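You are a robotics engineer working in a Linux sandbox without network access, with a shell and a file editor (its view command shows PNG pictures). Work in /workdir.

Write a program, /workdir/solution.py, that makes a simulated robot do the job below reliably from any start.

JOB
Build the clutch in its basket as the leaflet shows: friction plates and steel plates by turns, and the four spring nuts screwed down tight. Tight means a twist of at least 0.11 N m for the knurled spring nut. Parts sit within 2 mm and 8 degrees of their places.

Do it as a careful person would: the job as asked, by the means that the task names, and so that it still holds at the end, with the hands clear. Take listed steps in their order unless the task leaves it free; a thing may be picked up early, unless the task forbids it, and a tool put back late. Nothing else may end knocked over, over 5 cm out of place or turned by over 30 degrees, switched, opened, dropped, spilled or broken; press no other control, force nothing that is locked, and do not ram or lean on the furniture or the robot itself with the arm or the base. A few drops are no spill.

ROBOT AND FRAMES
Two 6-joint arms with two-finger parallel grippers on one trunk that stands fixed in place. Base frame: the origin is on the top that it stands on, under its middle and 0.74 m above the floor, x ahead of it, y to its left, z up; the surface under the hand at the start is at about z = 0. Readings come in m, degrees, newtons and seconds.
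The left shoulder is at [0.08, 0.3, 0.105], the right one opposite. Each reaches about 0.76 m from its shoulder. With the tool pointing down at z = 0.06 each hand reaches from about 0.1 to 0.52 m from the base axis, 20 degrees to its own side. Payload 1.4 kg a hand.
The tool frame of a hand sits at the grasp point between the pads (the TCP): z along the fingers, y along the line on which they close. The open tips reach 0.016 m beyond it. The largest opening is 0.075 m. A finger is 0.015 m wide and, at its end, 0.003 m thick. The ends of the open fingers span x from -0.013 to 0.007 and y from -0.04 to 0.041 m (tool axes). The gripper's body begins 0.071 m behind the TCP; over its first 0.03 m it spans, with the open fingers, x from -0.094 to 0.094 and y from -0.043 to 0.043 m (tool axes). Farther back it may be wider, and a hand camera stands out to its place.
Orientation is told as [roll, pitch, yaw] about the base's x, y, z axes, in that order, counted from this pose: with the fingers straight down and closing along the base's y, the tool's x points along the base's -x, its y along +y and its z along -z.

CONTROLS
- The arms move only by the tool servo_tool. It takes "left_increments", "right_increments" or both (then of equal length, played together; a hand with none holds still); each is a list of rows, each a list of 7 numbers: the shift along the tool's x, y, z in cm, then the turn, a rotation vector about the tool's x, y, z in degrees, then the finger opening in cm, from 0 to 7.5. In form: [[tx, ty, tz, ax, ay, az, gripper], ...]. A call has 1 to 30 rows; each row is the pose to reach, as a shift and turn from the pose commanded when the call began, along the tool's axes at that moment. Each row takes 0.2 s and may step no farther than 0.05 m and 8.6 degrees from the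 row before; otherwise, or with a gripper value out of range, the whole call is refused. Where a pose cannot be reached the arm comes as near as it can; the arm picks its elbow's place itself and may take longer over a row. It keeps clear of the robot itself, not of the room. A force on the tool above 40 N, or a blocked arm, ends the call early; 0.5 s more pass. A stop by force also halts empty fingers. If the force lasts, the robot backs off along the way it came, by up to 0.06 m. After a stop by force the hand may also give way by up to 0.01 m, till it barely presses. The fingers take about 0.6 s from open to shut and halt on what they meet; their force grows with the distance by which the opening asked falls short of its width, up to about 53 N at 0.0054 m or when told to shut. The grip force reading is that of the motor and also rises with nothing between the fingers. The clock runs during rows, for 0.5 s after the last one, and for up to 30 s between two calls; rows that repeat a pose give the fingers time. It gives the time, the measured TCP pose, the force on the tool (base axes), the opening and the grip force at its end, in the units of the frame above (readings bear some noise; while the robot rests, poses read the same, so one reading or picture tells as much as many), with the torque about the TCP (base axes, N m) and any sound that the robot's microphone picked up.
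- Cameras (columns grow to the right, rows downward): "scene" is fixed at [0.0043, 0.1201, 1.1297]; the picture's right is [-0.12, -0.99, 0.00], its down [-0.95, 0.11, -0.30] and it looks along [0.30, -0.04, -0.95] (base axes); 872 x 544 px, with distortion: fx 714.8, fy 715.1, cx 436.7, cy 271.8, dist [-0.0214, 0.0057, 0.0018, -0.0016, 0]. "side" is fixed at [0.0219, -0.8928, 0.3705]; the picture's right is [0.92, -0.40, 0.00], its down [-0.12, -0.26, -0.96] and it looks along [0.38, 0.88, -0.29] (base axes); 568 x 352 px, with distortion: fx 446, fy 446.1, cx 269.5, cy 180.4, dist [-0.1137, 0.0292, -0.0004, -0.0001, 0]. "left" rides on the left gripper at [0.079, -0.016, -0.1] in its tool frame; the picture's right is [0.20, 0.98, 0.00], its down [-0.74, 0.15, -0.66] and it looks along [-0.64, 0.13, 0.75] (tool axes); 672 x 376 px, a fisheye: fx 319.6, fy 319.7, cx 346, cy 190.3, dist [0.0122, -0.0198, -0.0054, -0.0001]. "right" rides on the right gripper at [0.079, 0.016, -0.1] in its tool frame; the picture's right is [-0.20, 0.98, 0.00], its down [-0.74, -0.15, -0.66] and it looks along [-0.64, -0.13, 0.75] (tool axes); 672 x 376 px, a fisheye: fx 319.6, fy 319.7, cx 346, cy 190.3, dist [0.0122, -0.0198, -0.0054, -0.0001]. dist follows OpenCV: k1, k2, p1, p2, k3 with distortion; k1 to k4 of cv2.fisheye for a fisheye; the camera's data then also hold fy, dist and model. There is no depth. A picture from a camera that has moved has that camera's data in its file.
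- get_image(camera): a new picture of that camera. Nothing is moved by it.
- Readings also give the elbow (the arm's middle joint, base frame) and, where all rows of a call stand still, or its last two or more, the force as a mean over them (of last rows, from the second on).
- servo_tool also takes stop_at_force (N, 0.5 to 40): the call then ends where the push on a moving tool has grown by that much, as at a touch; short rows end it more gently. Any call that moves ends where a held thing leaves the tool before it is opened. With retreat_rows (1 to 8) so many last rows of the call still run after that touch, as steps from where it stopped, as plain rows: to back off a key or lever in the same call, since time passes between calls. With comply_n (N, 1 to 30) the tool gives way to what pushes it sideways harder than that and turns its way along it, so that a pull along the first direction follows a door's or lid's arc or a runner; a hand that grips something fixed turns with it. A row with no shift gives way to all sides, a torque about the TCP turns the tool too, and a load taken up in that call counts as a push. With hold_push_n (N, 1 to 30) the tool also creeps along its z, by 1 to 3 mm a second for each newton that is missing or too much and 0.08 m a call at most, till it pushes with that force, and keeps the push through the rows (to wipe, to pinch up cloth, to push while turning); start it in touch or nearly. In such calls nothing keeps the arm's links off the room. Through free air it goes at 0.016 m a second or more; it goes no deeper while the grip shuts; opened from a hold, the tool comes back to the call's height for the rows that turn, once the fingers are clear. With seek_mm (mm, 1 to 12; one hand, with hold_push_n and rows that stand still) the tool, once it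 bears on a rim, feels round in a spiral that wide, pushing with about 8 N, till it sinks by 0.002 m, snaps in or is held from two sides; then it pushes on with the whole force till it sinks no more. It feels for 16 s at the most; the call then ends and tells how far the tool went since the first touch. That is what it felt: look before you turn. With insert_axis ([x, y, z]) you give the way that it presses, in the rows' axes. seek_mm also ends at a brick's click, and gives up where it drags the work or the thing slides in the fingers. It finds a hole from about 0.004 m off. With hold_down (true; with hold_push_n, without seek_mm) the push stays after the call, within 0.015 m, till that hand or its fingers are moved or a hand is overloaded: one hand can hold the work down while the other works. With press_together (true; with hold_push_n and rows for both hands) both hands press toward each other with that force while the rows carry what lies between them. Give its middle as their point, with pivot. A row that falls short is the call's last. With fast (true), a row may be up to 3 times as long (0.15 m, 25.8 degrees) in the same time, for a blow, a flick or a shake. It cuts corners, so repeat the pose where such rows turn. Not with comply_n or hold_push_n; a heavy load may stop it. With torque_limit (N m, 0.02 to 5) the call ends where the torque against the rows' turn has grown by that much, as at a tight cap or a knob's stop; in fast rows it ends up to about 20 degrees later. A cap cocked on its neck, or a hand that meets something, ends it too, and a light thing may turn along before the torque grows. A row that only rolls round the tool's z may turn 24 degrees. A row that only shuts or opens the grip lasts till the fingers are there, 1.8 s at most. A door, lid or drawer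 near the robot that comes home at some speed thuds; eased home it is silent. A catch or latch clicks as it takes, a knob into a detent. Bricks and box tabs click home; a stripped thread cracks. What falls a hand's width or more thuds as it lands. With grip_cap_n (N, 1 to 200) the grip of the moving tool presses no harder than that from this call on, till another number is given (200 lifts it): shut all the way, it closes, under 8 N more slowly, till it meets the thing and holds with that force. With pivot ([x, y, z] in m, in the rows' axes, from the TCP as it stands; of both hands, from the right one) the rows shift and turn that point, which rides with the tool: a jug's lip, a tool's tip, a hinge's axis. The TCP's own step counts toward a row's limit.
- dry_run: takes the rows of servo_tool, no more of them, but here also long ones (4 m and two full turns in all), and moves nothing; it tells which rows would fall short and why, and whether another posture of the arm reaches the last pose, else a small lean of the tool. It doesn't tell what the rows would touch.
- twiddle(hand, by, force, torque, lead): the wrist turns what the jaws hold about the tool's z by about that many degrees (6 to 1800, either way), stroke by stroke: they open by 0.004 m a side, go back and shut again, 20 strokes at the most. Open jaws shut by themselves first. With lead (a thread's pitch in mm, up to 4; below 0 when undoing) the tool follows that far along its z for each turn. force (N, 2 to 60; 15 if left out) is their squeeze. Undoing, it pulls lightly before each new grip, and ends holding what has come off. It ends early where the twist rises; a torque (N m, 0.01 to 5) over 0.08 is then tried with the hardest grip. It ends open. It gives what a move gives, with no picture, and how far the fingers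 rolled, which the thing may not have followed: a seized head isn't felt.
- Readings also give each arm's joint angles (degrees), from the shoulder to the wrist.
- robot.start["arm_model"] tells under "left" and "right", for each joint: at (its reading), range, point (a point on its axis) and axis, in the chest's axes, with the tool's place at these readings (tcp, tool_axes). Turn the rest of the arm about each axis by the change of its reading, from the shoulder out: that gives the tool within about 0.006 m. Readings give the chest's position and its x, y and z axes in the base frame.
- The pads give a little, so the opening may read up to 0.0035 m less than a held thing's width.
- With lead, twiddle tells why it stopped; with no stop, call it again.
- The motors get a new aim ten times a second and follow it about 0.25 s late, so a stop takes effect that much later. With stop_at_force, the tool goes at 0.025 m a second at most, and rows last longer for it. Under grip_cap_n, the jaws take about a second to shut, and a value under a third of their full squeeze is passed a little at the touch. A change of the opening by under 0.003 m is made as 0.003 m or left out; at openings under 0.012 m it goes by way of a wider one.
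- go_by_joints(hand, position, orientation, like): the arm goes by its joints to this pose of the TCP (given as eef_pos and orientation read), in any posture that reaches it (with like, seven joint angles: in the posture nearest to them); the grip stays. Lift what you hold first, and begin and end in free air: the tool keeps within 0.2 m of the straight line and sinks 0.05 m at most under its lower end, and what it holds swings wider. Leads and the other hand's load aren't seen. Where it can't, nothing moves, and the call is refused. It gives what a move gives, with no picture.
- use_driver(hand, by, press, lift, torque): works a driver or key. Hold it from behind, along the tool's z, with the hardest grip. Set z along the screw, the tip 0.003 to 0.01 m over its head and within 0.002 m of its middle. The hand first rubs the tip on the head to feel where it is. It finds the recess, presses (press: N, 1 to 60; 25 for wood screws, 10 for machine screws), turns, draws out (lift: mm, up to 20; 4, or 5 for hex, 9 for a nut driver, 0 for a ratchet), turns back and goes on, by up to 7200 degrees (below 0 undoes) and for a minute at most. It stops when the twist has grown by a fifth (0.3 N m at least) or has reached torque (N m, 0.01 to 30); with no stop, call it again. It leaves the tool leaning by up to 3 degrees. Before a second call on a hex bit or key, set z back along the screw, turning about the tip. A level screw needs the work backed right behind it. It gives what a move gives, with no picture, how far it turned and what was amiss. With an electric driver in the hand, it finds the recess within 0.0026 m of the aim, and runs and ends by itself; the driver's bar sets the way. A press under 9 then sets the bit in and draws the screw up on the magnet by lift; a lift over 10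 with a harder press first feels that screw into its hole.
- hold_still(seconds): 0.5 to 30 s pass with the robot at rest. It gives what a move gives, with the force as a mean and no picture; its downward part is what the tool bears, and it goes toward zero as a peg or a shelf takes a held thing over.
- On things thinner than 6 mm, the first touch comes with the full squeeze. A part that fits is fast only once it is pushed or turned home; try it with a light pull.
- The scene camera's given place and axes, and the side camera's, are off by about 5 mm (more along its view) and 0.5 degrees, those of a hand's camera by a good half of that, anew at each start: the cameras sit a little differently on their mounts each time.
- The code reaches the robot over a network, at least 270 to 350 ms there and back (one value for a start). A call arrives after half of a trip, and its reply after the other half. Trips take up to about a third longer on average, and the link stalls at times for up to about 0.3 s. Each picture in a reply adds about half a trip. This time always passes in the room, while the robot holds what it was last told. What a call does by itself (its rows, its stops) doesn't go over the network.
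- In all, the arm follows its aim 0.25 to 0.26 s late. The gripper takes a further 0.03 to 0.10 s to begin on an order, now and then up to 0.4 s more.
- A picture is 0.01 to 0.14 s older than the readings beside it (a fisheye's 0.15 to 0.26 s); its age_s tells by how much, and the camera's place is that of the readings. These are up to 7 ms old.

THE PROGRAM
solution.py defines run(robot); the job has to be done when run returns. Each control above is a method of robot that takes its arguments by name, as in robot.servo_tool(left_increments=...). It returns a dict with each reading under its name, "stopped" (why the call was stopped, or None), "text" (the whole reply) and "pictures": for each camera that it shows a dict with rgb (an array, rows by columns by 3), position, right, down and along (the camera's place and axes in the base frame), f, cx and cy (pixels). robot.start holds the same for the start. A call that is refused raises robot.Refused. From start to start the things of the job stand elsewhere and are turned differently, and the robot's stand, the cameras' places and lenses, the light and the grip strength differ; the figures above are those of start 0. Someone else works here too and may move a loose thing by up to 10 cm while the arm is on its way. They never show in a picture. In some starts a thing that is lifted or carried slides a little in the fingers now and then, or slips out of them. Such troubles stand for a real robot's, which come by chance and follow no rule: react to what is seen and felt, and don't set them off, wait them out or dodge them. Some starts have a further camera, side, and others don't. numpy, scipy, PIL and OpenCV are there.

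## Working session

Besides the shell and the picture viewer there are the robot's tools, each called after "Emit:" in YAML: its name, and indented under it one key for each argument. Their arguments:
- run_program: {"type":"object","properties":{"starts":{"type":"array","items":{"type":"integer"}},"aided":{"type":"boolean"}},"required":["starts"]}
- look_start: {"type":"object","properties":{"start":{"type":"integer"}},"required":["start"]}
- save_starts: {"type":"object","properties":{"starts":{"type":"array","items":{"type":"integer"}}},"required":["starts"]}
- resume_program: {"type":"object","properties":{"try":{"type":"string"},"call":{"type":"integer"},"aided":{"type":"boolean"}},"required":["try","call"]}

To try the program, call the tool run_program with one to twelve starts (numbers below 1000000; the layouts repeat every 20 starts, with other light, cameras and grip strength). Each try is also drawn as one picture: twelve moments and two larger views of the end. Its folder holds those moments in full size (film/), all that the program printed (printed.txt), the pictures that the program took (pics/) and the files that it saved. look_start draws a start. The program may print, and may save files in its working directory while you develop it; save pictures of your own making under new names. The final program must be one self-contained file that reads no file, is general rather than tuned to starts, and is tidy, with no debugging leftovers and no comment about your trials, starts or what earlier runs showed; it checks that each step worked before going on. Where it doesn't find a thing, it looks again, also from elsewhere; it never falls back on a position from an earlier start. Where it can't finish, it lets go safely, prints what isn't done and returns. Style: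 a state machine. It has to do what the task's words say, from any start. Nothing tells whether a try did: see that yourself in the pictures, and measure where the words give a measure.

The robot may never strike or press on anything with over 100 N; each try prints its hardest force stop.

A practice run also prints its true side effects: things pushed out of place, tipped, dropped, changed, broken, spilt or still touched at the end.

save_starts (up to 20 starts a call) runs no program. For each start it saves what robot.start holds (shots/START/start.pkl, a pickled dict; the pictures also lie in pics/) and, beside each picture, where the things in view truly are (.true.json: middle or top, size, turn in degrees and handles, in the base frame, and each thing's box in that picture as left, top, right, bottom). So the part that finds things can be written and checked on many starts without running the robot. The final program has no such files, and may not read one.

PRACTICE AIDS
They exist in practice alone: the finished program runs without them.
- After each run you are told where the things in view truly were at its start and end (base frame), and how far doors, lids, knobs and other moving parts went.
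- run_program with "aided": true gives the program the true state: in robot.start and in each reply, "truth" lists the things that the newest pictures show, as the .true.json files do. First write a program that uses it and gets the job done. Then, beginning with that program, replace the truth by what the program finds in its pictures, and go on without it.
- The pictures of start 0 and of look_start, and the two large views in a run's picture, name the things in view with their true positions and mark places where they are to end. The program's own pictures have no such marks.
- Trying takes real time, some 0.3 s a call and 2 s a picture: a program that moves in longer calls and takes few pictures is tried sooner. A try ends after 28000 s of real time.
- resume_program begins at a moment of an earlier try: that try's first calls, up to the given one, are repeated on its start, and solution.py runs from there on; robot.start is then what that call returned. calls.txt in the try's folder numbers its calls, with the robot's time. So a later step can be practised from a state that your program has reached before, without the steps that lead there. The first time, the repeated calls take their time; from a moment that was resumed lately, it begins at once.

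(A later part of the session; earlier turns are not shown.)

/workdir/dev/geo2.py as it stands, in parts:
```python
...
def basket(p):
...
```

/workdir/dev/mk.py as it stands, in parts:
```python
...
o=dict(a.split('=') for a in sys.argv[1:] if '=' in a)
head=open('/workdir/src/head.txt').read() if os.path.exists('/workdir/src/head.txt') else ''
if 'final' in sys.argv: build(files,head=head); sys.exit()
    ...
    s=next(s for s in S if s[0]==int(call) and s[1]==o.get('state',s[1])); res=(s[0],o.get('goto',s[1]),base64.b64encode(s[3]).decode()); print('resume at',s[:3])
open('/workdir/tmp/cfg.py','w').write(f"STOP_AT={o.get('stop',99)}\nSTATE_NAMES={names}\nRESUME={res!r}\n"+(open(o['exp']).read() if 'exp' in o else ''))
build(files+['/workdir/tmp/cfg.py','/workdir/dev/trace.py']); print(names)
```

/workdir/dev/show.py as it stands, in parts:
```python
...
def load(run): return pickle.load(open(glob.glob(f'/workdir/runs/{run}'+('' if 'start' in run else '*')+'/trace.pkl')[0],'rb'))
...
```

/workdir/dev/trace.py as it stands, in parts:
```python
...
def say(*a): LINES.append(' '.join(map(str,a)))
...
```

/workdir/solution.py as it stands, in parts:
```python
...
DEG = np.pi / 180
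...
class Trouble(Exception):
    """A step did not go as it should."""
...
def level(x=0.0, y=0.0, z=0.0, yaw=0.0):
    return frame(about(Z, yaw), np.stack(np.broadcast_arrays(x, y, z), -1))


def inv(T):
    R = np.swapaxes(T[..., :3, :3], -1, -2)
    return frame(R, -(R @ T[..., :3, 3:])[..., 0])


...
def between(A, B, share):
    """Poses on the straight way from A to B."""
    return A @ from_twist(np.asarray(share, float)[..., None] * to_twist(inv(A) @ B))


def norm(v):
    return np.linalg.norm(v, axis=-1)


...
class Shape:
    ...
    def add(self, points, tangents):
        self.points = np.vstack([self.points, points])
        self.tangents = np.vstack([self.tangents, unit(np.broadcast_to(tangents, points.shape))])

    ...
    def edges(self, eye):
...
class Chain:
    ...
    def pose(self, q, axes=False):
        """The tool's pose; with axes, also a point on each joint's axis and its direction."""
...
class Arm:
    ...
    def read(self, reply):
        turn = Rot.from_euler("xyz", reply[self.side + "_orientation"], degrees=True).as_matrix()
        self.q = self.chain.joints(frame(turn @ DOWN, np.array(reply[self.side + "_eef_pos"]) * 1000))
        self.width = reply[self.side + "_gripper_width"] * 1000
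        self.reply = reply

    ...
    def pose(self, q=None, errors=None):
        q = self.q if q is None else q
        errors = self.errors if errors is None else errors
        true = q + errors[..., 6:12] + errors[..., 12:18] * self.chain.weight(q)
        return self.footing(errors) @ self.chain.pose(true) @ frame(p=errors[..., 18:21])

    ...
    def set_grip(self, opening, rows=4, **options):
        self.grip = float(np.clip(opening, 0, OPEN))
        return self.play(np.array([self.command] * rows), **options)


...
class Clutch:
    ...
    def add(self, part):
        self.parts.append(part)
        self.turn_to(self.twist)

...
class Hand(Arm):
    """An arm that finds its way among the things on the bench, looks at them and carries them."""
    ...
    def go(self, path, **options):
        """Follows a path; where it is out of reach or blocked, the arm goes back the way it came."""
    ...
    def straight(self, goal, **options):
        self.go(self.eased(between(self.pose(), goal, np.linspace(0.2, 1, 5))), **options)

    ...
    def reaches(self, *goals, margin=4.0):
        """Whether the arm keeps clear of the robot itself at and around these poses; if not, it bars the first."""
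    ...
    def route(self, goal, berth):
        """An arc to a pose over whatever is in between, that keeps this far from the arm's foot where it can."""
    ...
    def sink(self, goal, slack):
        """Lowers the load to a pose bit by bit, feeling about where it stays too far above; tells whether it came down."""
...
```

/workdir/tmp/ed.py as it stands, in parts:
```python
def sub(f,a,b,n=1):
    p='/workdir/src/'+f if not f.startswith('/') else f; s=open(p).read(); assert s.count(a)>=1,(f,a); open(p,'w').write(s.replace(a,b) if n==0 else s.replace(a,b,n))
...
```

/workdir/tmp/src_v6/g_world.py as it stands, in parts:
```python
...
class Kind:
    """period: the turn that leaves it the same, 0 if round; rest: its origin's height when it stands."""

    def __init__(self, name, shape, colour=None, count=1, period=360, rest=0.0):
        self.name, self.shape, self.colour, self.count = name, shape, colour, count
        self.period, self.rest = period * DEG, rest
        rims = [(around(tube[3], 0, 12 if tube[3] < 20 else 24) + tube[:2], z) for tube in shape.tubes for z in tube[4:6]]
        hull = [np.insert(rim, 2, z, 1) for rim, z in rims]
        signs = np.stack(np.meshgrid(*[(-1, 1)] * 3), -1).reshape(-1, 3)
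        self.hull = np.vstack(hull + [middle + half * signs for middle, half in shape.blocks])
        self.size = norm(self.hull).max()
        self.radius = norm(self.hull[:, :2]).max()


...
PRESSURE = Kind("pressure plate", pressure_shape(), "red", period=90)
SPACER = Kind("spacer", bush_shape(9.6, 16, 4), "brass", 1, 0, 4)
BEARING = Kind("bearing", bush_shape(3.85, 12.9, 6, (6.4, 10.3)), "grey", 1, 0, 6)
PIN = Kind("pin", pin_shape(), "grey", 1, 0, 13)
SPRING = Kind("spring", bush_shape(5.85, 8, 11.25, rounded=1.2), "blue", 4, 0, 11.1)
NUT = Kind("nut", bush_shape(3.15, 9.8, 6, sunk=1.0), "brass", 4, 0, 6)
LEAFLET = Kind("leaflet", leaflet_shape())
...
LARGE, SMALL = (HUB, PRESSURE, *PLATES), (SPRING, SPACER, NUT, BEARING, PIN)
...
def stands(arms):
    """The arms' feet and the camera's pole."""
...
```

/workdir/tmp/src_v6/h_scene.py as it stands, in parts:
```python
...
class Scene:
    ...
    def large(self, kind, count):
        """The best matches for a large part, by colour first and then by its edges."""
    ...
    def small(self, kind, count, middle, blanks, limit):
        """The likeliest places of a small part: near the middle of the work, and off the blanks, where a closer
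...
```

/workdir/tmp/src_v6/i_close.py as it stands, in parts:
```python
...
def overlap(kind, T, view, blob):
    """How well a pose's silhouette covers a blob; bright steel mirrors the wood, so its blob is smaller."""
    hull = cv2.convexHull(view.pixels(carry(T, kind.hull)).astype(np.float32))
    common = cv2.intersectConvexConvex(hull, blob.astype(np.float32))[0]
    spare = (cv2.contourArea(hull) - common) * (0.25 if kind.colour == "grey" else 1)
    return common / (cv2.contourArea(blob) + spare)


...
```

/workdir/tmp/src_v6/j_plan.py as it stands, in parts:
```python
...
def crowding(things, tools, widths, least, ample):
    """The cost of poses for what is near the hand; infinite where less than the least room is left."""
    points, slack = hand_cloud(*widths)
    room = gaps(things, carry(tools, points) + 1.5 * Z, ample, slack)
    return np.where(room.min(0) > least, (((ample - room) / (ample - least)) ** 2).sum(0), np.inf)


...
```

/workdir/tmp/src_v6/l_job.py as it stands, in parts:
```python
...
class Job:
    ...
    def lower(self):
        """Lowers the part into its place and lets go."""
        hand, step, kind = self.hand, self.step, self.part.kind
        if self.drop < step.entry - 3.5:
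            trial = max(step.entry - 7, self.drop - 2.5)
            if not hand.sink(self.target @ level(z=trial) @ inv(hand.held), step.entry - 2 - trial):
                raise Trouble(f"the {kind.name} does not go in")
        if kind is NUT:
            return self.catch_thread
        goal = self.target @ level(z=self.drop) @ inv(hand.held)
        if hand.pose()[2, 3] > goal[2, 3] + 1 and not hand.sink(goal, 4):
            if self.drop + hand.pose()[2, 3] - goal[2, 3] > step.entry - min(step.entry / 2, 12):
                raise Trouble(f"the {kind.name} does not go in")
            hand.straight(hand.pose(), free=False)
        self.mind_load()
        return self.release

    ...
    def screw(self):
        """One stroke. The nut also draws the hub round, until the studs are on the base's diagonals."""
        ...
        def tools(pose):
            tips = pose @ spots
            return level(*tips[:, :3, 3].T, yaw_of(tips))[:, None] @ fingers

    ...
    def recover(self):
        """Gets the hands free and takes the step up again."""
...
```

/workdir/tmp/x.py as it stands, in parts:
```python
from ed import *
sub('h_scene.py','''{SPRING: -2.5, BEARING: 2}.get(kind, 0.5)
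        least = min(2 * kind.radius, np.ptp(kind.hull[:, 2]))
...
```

```bash
cd /workdir && cat tmp/ed.py; sed -n 80,130p dev/trace.py | cut -c1-220; python3 - <<'E'
src=open('/workdir/solution.py').read().split('\n')
for i,l in enumerate(src):
    if len(l)>130: print(i+1,l)
E
grep -n "\.rest\b" src/*.py dev/trace.py
```

```text
def sub(f,a,b,n=1):
    p='/workdir/src/'+f if not f.startswith('/') else f; s=open(p).read(); assert s.count(a)>=1,(f,a); open(p,'w').write(s.replace(a,b) if n==0 else s.replace(a,b,n))
def cut(f,a,b,new):
    p='/workdir/src/'+f if not f.startswith('/') else f; s=open(p).read(); i=s.index(a); j=s.index(b,i+1) if b else len(s); open(p,'w').write(s[:i]+new+s[j:])
    n=NOW['robot'].n; _arrive(s,goal,*a); say('    arrive',(NOW['robot'].n-n+1)//2,s.pose()[:3,3]-goal[:3,3])
Hand.arrive=_logarrive
_play=Arm.play
def _logplay(s,c,**k):
    r=_play(s,c,**k); CALLS[-1]+=' LAG %s q %s sag %s'%(c[-1,:3,3]-s.chain.pose(s.q)[:3,3],(s.chain.joints(c[-1])-s.q)/DEG,s.sag/DEG); return r
Arm.play=_logplay
def _lean(T): return np.arccos(np.clip(-T[2,2],-1,1))/DEG
def _wrap(name):
    inner=getattr(Job,name)
    def state(self):
        r=NOW['robot']; NOW['state']=name; nb=len(self.built) if self.clutch else 0; STATES.append((r.n,name,nb,zlib.compress(encode(self)))); t0=_time.process_time()
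        say('%d t%.0f %s'%(r.n,r.t,name), (self.step.kind.name+' #%d'%nb) if name=='choose' else '')
        if name=='choose' and nb>=STOP_AT: return None
        try: nxt=inner(self)
        except (Trouble,r.Refused) as e: say('  TROUBLE',e); raise
        except Exception: say('  TROUBLE',traceback.format_exc()); raise
        h=getattr(self,'hand',None)
        if name=='plan' and self.move and self.move.arm: m=self.move; say('    %s %s cost %.1f at %s tilt %.0f lean %.0f/%.0f goal z %.0f gap %.0f held %s %.0fs'%(m.arm.side,'final' if self.final else 'ASIDE',m.cost,m.pi
        if name in('pick','align','study_load') and h.load: say('    width %.1f held %s'%(h.width,h.held[:3,3]))
        if name=='lower': say('    drop %.1f'%self.drop)
        if name=='screw': say('    turned %.0f stops %d sweep %.0f'%(self.turned/DEG,self.stops,-self.stroke[1][-1]/DEG))
        return nxt
    state.__name__=name; setattr(Job,name,state)
import re as _re
for _n in STATE_NAMES: _wrap(_n)
def run(robot):
    r=NOW['robot']=Proxy(robot,RESUME[0] if RESUME else 0)
    try:
        if RESUME:
            job=decode(zlib.decompress(base64.b64decode(RESUME[2])),r); NOW['state']=RESUME[1]
            if 'experiment' in globals(): experiment(job)
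            else: job.run(getattr(job,RESUME[1]))
        elif 'experiment' in globals(): NOW['state']='exp'; experiment(Job(r))
        else: job=Job(r); job.run(job.set_out)
    except Exception: say(traceback.format_exc()); print(traceback.format_exc()[-700:])
    print('t %.0f cpu %.0f'%(r.t,_time.process_time()))
    open('moves.txt','w').write('\n'.join(CALLS)+'\n'); open('trace.txt','w').write('\n'.join(LINES)+'\n'); pickle.dump(dict(fits=FITS,views=VIEWS,states=STATES),open('trace.pkl','wb'))
447             brass = np.maximum(brass, cv2.morphologyEx(np.maximum(brass, glare), cv2.MORPH_CLOSE, np.ones((3, 3))) * (patches > 0))
1196             score = np.mean([found.score * overlap(kind, found.pose, view, blob) ** 0.7 for found, (view, blob) in zip(fits, blobs)])
1416         options += [(take.min() + give.min(), arm, k, take, give) for k, take, give in zip(np.flatnonzero(usable), taking[usable], giving)]
1425                 costs = take[tried] + extra + 2.8 * crowding(things, picks[tried] @ tools[k], (widths[k] + 2 * gap, widths[k]), 0, 4.5)
1789 LOOKOUTS = np.array([[x, side * y, 10.0] for side in (1, -1) for x, y in ((150, 120), (240, 400), (400, 160), (440, 400), (560, 130))])
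1898             for thing in scene.large(kind, count) if kind in LARGE else scene.small(kind, count, self.clutch.basket.at, blanks, limit):
2070             if hand.reaches(tool, start, between(tool, lifted, 0.4), lifted, margin=margin) and hand.reaches(move.goal @ move.grip):
2169             worst = max(norm(aside) / step.tolerance, abs(miss[2]) / 2.5, norm(miss[3:5]) / (2.5 * DEG), abs(miss[5]) / DEG * (kind in LARGE))
src/g_world.py:11:        self.period, self.rest = period * DEG, rest
```

```bash
cd /workdir && cat src/i_close.py && sed -n 40,75p src/c_view.py
```

```text
from h_scene import *


# ---------------------------------------------------------------- measuring with a hand's camera

GOOD = 0.4  # the score of a fit that can be trusted
FLIP = frame(about(X, np.pi))
SPIRAL = np.arange(90) + 0.5
AXES = about(Z, SPIRAL * 2.39996)[..., 0] * np.sqrt(1 - (1 - SPIRAL / 45) ** 2)[:, None] + Z * (1 - SPIRAL / 45)[:, None]


def in_sight(thing, view, share=0.4):
    return (norm(thing.at - view.pose[:3, 3]) < 290
            and len(view.outline(thing.kind.shape, thing.pose)[0]) > share * len(thing.kind.shape.points))


def varied(T, rises=(0,), turns=(0,), tilts=(0,)):
    """Poses near one; the angles are in degrees."""
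    leans = [frame(about(axis, tilt * DEG)) for tilt in tilts for axis in np.c_[around(1, 0, 6), np.zeros(6)][:6 if tilt else 1]]
    return [shifted(T, Z * rise) @ lean @ level(yaw=turn * DEG) for rise in rises for turn in turns for lean in leans]


def measure_large(kind, guesses, view, radius, others=(), spread=LOOSE):
    """The best fit of a part near some guessed poses."""
    fits = [fit(kind.shape, T, [view], spread, others=others) for T in scan(kind.shape, guesses, view, radius, 1.5, others)]
    best = max(fits, key=lambda found: found.score, default=Fit(guesses[0]))
    return fit(kind.shape, best.pose, [view], spread, (3, 2, 1.5), others)


def explained(kind, view, pixels, things):
    """Which of these pixels may owe a small part's colour to the things that are known."""
    points = view.ground(pixels, np.arange(110, -1, -2.5))
    shaded, alike = np.zeros(points.shape[:2], bool), np.zeros(points.shape[:2], bool)
    for thing in things:
        low, high = thing.bounds()
        near = ((points > low - 2) & (points < high + 2)).all(-1)
        if thing.kind is BASKET and kind.colour == "blue":
            alike[near] |= (thing.distance(points[near]) < 1) & (points[near][:, 2] < 11)
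        elif thing.kind is PRESSURE:
            shaded[near] |= thing.distance(points[near]) < 0
        elif thing.kind.colour == kind.colour or thing.kind is LEAFLET or kind.colour == "grey" and thing.kind is FRICTION:
            alike[near] |= thing.distance(points[near]) < 1.5
    return (alike & (np.cumsum(shaded, 0) == 0)).any(0)


def find_blobs(kind, near, view, things, reach):
    """The outlines of patches of a small part's colour, the nearest to a point first."""
    mask = view.colour(kind.colour) > 0.5
    if kind.colour == "grey":
        mask &= cv2.dilate(view.colour("blue"), np.ones((7, 7))) < 0.8
    centre, scale = view.pixels(near), view.focal[0] / norm(near - view.pose[:3, 3])
    rows, columns = np.indices(mask.shape)
    close = np.hypot(columns - centre[0], rows - centre[1]) < (reach + 2.5 * kind.size) * scale
    mask &= close
    if mask.any():
        mask[mask] = ~explained(kind, view, np.c_[columns[mask], rows[mask]], things)
    light, blobs = view.tone.mean(-1), []
    for patches in (mask, mask & (light < 0.93 * np.median(light[close]))) if mask.any() else ():
        patches = cv2.morphologyEx(patches.astype(np.uint8), cv2.MORPH_CLOSE, np.ones((3, 3)))
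        patches = cv2.morphologyEx(patches, cv2.MORPH_OPEN, np.ones((3, 3)))
        for contour in cv2.findContours(patches, cv2.RETR_EXTERNAL, cv2.CHAIN_APPROX_NONE)[0]:
            hull = cv2.convexHull(contour)
            size = np.sqrt(cv2.contourArea(hull) / np.pi) / scale / kind.radius
            if 0.6 < size < 1.9 and norm(centroid(hull) - centre) < (reach + 0.7 * kind.size) * scale:
                blobs.append(hull)
        if blobs:
            break
    return sorted(blobs, key=lambda hull: norm(centroid(hull) - centre))


def centroid(hull):
    moments = cv2.moments(hull.astype(np.float32))
    return np.array([moments["m10"], moments["m01"]]) / (moments["m00"] + 1e-9)


def overlap(kind, T, view, blob):
    """How well a pose's silhouette covers a blob; bright steel mirrors the wood, so its blob is smaller."""
    hull = cv2.convexHull(view.pixels(carry(T, kind.hull)).astype(np.float32))
    common = cv2.intersectConvexConvex(hull, blob.astype(np.float32))[0]
    spare = (cv2.contourArea(hull) - common) * (0.25 if kind.colour == "grey" else 1)
    return common / (cv2.contourArea(blob) + spare)


def tint(kind, T, view):
    """How much of a small part's silhouette has its colour."""
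    inside = np.zeros_like(view.free)
    cv2.fillConvexPoly(inside, cv2.convexHull(view.pixels(carry(T, kind.hull)).round().astype(np.int32)), 1)
    return (view.colour(kind.colour) * inside).sum() / ((inside * view.free).sum() + 1)


def fuse(fits, floor):
    """The mean of several fits of a round part, each weighed by what it knows."""
    first, normal, pull = fits[0].pose, 0, 0
    for found in fits:
        turn = np.kron(np.eye(2), first[:3, :3].T @ found.pose[:3, :3])
        scale = whitener(found.information, floor) @ turn.T
        relative = inv(first) @ found.pose
        normal = normal + scale.T @ scale
        pull = pull + scale.T @ scale @ to_twist(frame(tipped(relative[:3, 2]), relative[:3, 3]))
    return first @ from_twist(np.linalg.solve(normal, pull))


def measure_small(kind, near, views, things, reach=14):
    """A small part's pose, however it lies, from pictures taken from different sides; things: what is fixed nearby."""
    others = hiders(thing for thing in things if thing.kind in (BASKET, *LARGE) and norm(thing.at - near) < 150)
    blobs = [(view, blob) for view in views for blob in find_blobs(kind, near, view, things, reach)[:1]]
    if len(blobs) < 2:
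        return Fit(level(*near))
    normal, pull = np.eye(3) / 100, near / 100
    for view, blob in blobs:
        across = np.eye(3) - np.outer(*[view.rays(centroid(blob))[0]] * 2)
        normal, pull = normal + across, pull + across @ view.pose[:3, 3]
    middle = np.linalg.solve(normal, pull)
    axes = np.vstack([Z, np.c_[around(1, 0, 24), np.zeros(24)][:24 if kind is PIN else 12], AXES[:90 if kind is PIN else 45]])
    rises = (0, -9) if kind is PIN else (0,)  # often only the pin's head shows as grey
    rated = []
    for T in [frame(tipped(axis), middle + rise * axis) for axis in axes for rise in rises]:
        poses = [(scan(kind.shape, [T], view, 4, 1, others) or [T])[0] for view, _ in blobs]
        rated.append((sum(overlap(kind, pose, view, blob) + view.likeness(kind.shape, pose, others)
                          for pose, (view, blob) in zip(poses, blobs)), poses))
    best = Fit(level(*near))
    for _, poses in rated[:len(rises)] + sorted(rated[len(rises):], key=lambda item: -item[0])[:5]:
        for lean in (0.15, 0.02):
            fits = [fit(kind.shape, pose, [view], [3, 3, 3, lean, lean, 0.01], (3, 2, 2, 1.5), others)
                    for pose, (view, _) in zip(poses, blobs)]
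            if any(found.information is None for found in fits):
                break
            T = fuse(fits, [0.7] * 3 + [0.03] * 3)
            poses = [frame(T[:3, :3], found.pose[:3, 3]) for found in fits]
        else:
            score = np.mean([found.score * overlap(kind, found.pose, view, blob) ** 0.7 for found, (view, blob) in zip(fits, blobs)])
            score += 0.03 * (abs(wrap(tilt_of(T), 90 * DEG)) < 8 * DEG) - 0.03 * max(0, -3 - carry(T, kind.hull)[:, 2].min())
            best = max(best, Fit(T, score), key=lambda found: found.score)
    return best


def resting(kind, T, trays):
    """Sets a measured small part down on the surface under it, squarely if it stands or lies."""
    tilt, heading = tilt_of(T), np.arctan2(T[1, 2], T[0, 2])
    if abs(wrap(tilt, 90 * DEG)) < 8 * DEG:
        tilt -= wrap(tilt, 90 * DEG)
    T = level(*T[:3, 3], heading) @ frame(about(Y, tilt))
    lowest = carry(T, kind.hull)[:, 2].min()
    on_tray = min((tray.distance(T[:3, 3] * [1, 1, 0]) for tray in trays), default=0)
    floors = [z for z, there in ((0, on_tray > -8), (TRAY_TOP, on_tray < 6)) if there]
    rise = min((z - lowest for z in floors), key=abs)
    return shifted(T, Z * rise * (abs(rise) < 5.5))
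            flat = flat * (np.polyval([d[4], d[1], d[0], 1], square) + 2 * flat @ d[[3, 2], None]) + square * d[[3, 2]]
        return flat * self.focal + self.centre

    def pixels(self, points):
        return self.lens((points - self.pose[:3, 3]) @ self.pose[:3, :3])

    def rays(self, pixels):
        pixels = np.reshape(pixels, (-1, 1, 2)).astype(float)
        K = np.r_[np.c_[np.diag(self.focal), self.centre], [Z]]
        flat = (cv2.fisheye.undistortPoints if self.fisheye else cv2.undistortPoints)(pixels, K, self.dist)
        return unit(np.c_[flat.reshape(-1, 2), np.ones(len(pixels))]) @ self.pose[:3, :3].T

    def ground(self, pixels, z):
        """Where the rays through these pixels meet the height z, or each of several heights."""
        rays, drop = self.rays(pixels), np.asarray(z)[..., None, None] - self.pose[2, 3]
        return self.pose[:3, 3] + rays * drop / np.minimum(rays[:, 2:], -1e-3)

    def usable(self, pixels):
        column, row = np.moveaxis(np.clip(pixels.round().astype(int), 0, self.size - 1), -1, 0)
        return (self.free[row, column] > 0) & ((pixels > 4) & (pixels < self.size - 5)).all(-1)

    def cover(self, pixels, grow=7):
        hull = cv2.convexHull(pixels.round().astype(np.int32))
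        cv2.fillConvexPoly(self.free, hull, 0)
        cv2.polylines(self.free, [hull], True, 0, grow)

    def colour(self, name):
        """How much each pixel looks like this colour, 0 to 1; hues count from that of the wood."""
        def ramp(value, low, high):
            return np.clip((value - low) / (high - low), 0, 1)

        if self.colours is None:
            smooth = cv2.GaussianBlur(self.rgb.astype(np.float32), (0, 0), 0.7)
            logs, light = np.log(smooth + 6), smooth[..., 1]
            hue = logs[..., :2] - logs[..., 1:]
            wood = (self.free > 0) & (norm(hue - WOOD) < 0.2)
```

```bash
cd /workdir && sed -n 76,100p src/c_view.py && cat > tmp/e1.py <<'E'
import sys; sys.path.insert(0,'/workdir/tmp')
from ed import *
sub('g_world.py','''"""period: the turn that leaves it the same, 0 if round; rest: its origin's height when it stands."""''','''"""A sort of part. period: the turn in degrees that leaves it the same, 0 if it is round."""''')
sub('g_world.py','period=360, rest=0.0):','period=360):')
sub('g_world.py','''        self.name, self.shape, self.colour, self.count = name, shape, colour, count
        self.period, self.rest = period * DEG, rest
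''','''        self.name, self.shape, self.colour, self.count, self.period = name, shape, colour, count, period * DEG
''')
for a,b in (('"brass", 1, 0, 4)','"brass", 1, 0)'),('"grey", 1, 0, 6)','"grey", 1, 0)'),('"grey", 1, 0, 13)','"grey", 1, 0)'),('4, 0, 11.1)','4, 0)'),('"brass", 4, 0, 6)','"brass", 4, 0)')): sub('g_world.py',a,b)
sub('c_view.py','''            brass = np.maximum(brass, cv2.morphologyEx(np.maximum(brass, glare), cv2.MORPH_CLOSE, np.ones((3, 3))) * (patches > 0))
''','''            joined = cv2.morphologyEx(np.maximum(brass, glare), cv2.MORPH_CLOSE, np.ones((3, 3)))
            brass = np.maximum(brass, joined * (patches > 0))
''')
sub('i_close.py','''            score = np.mean([found.score * overlap(kind, found.pose, view, blob) ** 0.7 for found, (view, blob) in zip(fits, blobs)])
''','''            score = np.mean([found.score * overlap(kind, found.pose, *blob) ** 0.7 for found, blob in zip(fits, blobs)])
''')
sub('j_plan.py','''        options += [(take.min() + give.min(), arm, k, take, give) for k, take, give in zip(np.flatnonzero(usable), taking[usable], giving)]
''','''        options += [(take.min() + give.min(), arm, k, take, give)
                    for k, take, give in zip(np.flatnonzero(usable), taking[usable], giving)]
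''')
sub('j_plan.py','''                costs = take[tried] + extra + 2.8 * crowding(things, picks[tried] @ tools[k], (widths[k] + 2 * gap, widths[k]), 0, 4.5)
''','''                openings = widths[k] + 2 * gap, widths[k]
                costs = take[tried] + extra + 2.8 * crowding(things, picks[tried] @ tools[k], openings, 0, 4.5)
''')
sub('l_job.py','''LOOKOUTS = np.array([[x, side * y, 10.0] for side in (1, -1) for x, y in ((150, 120), (240, 400), (400, 160), (440, 400), (560, 130))])
''','''LOOKOUTS = np.array([[x, side * y, 10.0] for side in (1, -1)  # a search of the bench looks at these
                     for x, y in ((150, 120), (240, 400), (400, 160), (440, 400), (560, 130))])
''')
sub('l_job.py','''            for thing in scene.large(kind, count) if kind in LARGE else scene.small(kind, count, self.clutch.basket.at, blanks, limit):
''','''            found = scene.large(kind, count) if kind in LARGE else scene.small(kind, count, self.clutch.basket.at, blanks, limit)
            for thing in found:
''')
sub('l_job.py','''            if hand.reaches(tool, start, between(tool, lifted, 0.4), lifted, margin=margin) and hand.reaches(move.goal @ move.grip):
''','''            way = tool, start, between(tool, lifted, 0.4), lifted
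            if hand.reaches(*way, margin=margin) and hand.reaches(move.goal @ move.grip):
''')
sub('l_job.py','''            worst = max(norm(aside) / step.tolerance, abs(miss[2]) / 2.5, norm(miss[3:5]) / (2.5 * DEG), abs(miss[5]) / DEG * (kind in LARGE))
''','''            worst = max(norm(aside) / step.tolerance, abs(miss[2]) / 2.5, norm(miss[3:5]) / (2.5 * DEG),
                        abs(miss[5]) / DEG * (kind in LARGE))
''')
sub('l_job.py','''            trial = max(step.entry - 7, self.drop - 2.5)
            if not hand.sink(self.target @ level(z=trial) @ inv(hand.held), step.entry - 2 - trial):
''','''            engaged = max(step.entry - 7, self.drop - 2.5)
            if not hand.sink(self.target @ level(z=engaged) @ inv(hand.held), step.entry - 2 - engaged):
''')
sub('h_scene.py','trials','poses',0)
open('/workdir/src/head.txt','w').write('''"""Builds the clutch in its basket, in the leaflet's order: spacer, hub, four friction plates and three steel
plates by turns, pressure plate, bearing, pin, four springs, and four nuts screwed down to a torque.

The scene camera finds the things, and the hands' cameras measure them by fitting models of their edges.
Job is the state machine. After set_out and calibrate, each part goes through

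    survey -> choose -> inspect -> plan -> pick -> study_load -> align -> lower -> release -> check

and a nut also through catch_thread, reach_nut and screw. A part that is not found leads to search, one that
lies badly to set_aside or turn_over, one that does not sit right to mend, and any other trouble to recover.
The job ends in finish, or in give_up when one part has had too many setbacks.
"""

''')
E
python3 tmp/e1.py; grep -n "trial" src/*.py; python3 dev/mk.py final; python3 tmp/lint.py
cat > tmp/slipx.py <<'E'
import random
SLIPPED=set(); RNG=[]
_travel0=Hand.travel
def _sliptravel(self,goal):
    if not RNG: RNG.append(random.Random(int(abs(self.robot.start['pictures']['scene']['f'])*1000)))
    step=STATES[-1][2] if STATES else 0
    if self.load and NOW['state']=='align' and step not in SLIPPED:
        SLIPPED.add(step)
        if RNG[0].random()<0.33:
            path=self.route(goal,215); k=RNG[0].randint(len(path)//4,len(path)-1)
            if path[0,2,3]>self.pose()[2,3]+8: self.straight(path[0],pace=.7,rest=0)
            self.go(path[:k+1],pace=.7)
            say('  INJECT',self.load.kind.name,k,len(path),(self.pose()@self.held)[:3,3])
            self.set_grip(self.width+10,4); self.set_grip(0,4)
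            raise Trouble('injected')
    _travel0(self,goal)
Hand.travel=_sliptravel
E
python3 dev/mk.py stop=19 exp=tmp/slipx.py && python3 -c "import ast;ast.parse(open('solution.py').read())"; python3 - <<'E'
import pickle,glob
print([pickle.load(open(f,'rb'))['pictures']['scene']['f'] for f in glob.glob('/workdir/shots/*/start.pkl')[:4]])
E
```

```text
            hue -= np.median(hue[wood], 0) if wood.sum() > 5000 else np.float32(WOOD)
            wood = (norm(hue) < 0.11).astype(np.float32)[..., None]
            hue -= cv2.blur(hue * wood, (61, 61)) / (cv2.blur(wood, (61, 61))[..., None] + 0.05)
            red, yellow = hue[..., 0], hue[..., 1]
            brass = ramp(yellow - red / 2, 0.12, 0.34) * ramp(red, 0.35, 0.25)
            glare = ramp(light, 228, 246) * ramp(light / cv2.medianBlur(light.astype(np.uint8), 91).clip(1), 1.05, 1.15)
            patches = cv2.connectedComponents(cv2.dilate((glare > 0.1).astype(np.uint8), np.ones((3, 3))))[1]
            glare *= np.isin(patches, patches[cv2.dilate(brass, np.ones((3, 3))) > 0.5])  # brass may shine white
            brass = np.maximum(brass, cv2.morphologyEx(np.maximum(brass, glare), cv2.MORPH_CLOSE, np.ones((3, 3))) * (patches > 0))
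            self.colours = {"grey": ramp(-red - yellow, 0.1, 0.3), "blue": ramp(-red - yellow, 0.6, 0.9),
                            "cold": ramp(-red - yellow, 0, 1), "brass": brass,
                            "brown": ramp(red - yellow / 3, 0.05, 0.15) * ramp(red, 0.6, 0.4),
                            "red": ramp(red, 0.4, 0.7) * ramp(yellow, 0.25, 0.1), "wood": ramp(norm(hue), 0.22, 0.12)}
        return self.colours[name] * self.free

    def outline(self, shape, T, others=()):
        """The shape's edge points that this picture shows, with their tangents."""
        eye = carry(inv(T), self.pose[None, :3, 3])[0]
        points, tangents = shape.edges(eye)
        world = carry(T, points)
        keep = self.usable(self.pixels(world)) & (norm(np.cross(tangents, unit(eye - points))) > 0.3)
        keep[keep] = ~shape.hides(points[keep], eye)
        for other, place in others:
            local = carry(inv(place), np.vstack([self.pose[:3, 3], world[keep]]))
            keep[keep] = ~other.hides(local[1:], local[0])
src/i_learn.py:61:        trials = np.vstack([np.zeros(30), np.diag(nudge)])[:, None]
src/i_learn.py:73:                errors = arm.errors + trials[..., :27]
src/i_learn.py:81:                    places = np.array([self.places[name] for name in names]) + np.insert(trials[..., 27:], 2, 0, -1)
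attrs never read set()
undefined set()
imports [(14, 'import re'), (16, 'import cv2'), (17, 'import numpy as np'), (18, 'from scipy.spatial.transform import Rotation as Rot')]
lines 2396 long []
['            print(f"{state.__name__}: {trouble}")', '            print(f"inspect: no {kind.name} at {part.at.round()}")', '        print("Not done:", ", ".join(step.kind.name for step in STEPS[done:]))', '        print("The clutch is built and its four nuts are tight.")']
['align', 'begin_search', 'calibrate', 'catch_thread', 'check', 'choose', 'finish', 'inspect', 'lower', 'mend', 'pick', 'plan', 'press', 'reach_nut', 'recover', 'release', 'screw', 'search', 'set_aside', 'set_out', 'study_load', 'survey', 'turn_over']
[665.1, 678.4, 714.8, 656.2]
```

```bash
cd /workdir && python3 - <<'E'
import sys; sys.path.insert(0,'/workdir/tmp')
from ed import *
sub('i_learn.py','trials','probes',0)
E
grep -n "probes" src/i_learn.py; sed -n '/def realigned/,/return from_twist/p' src/h_scene.py; python3 dev/mk.py stop=19 exp=tmp/slipx.py >/dev/null
```

```text
61:        probes = np.vstack([np.zeros(30), np.diag(nudge)])[:, None]
73:                errors = arm.errors + probes[..., :27]
81:                    places = np.array([self.places[name] for name in names]) + np.insert(probes[..., 27:], 2, 0, -1)
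    def realigned(self, seen, true):
        """The change of the camera's pose that shows the true places where things were seen."""
        pixels, change, spread = self.view.pixels(np.array(seen)), np.zeros(6), np.r_[[8] * 3, [0.012] * 3]
        for attempt in range(8):
            poses = self.view.pose @ from_twist(change + np.vstack([np.zeros(6), np.diag(spread) * 1e-3]))
            misses = (self.view.lens(carry(inv(poses), np.array(true))) - pixels).reshape(7, -1) / 0.6
            slope = (misses[1:] - misses[0]) * 1e3
            weighed = slope / (1 + misses[0] ** 2 / 9 * (attempt > 0))
            change -= spread * np.linalg.solve(weighed @ slope.T + np.eye(6), weighed @ misses[0] + change / spread)
        return from_twist(change)
```

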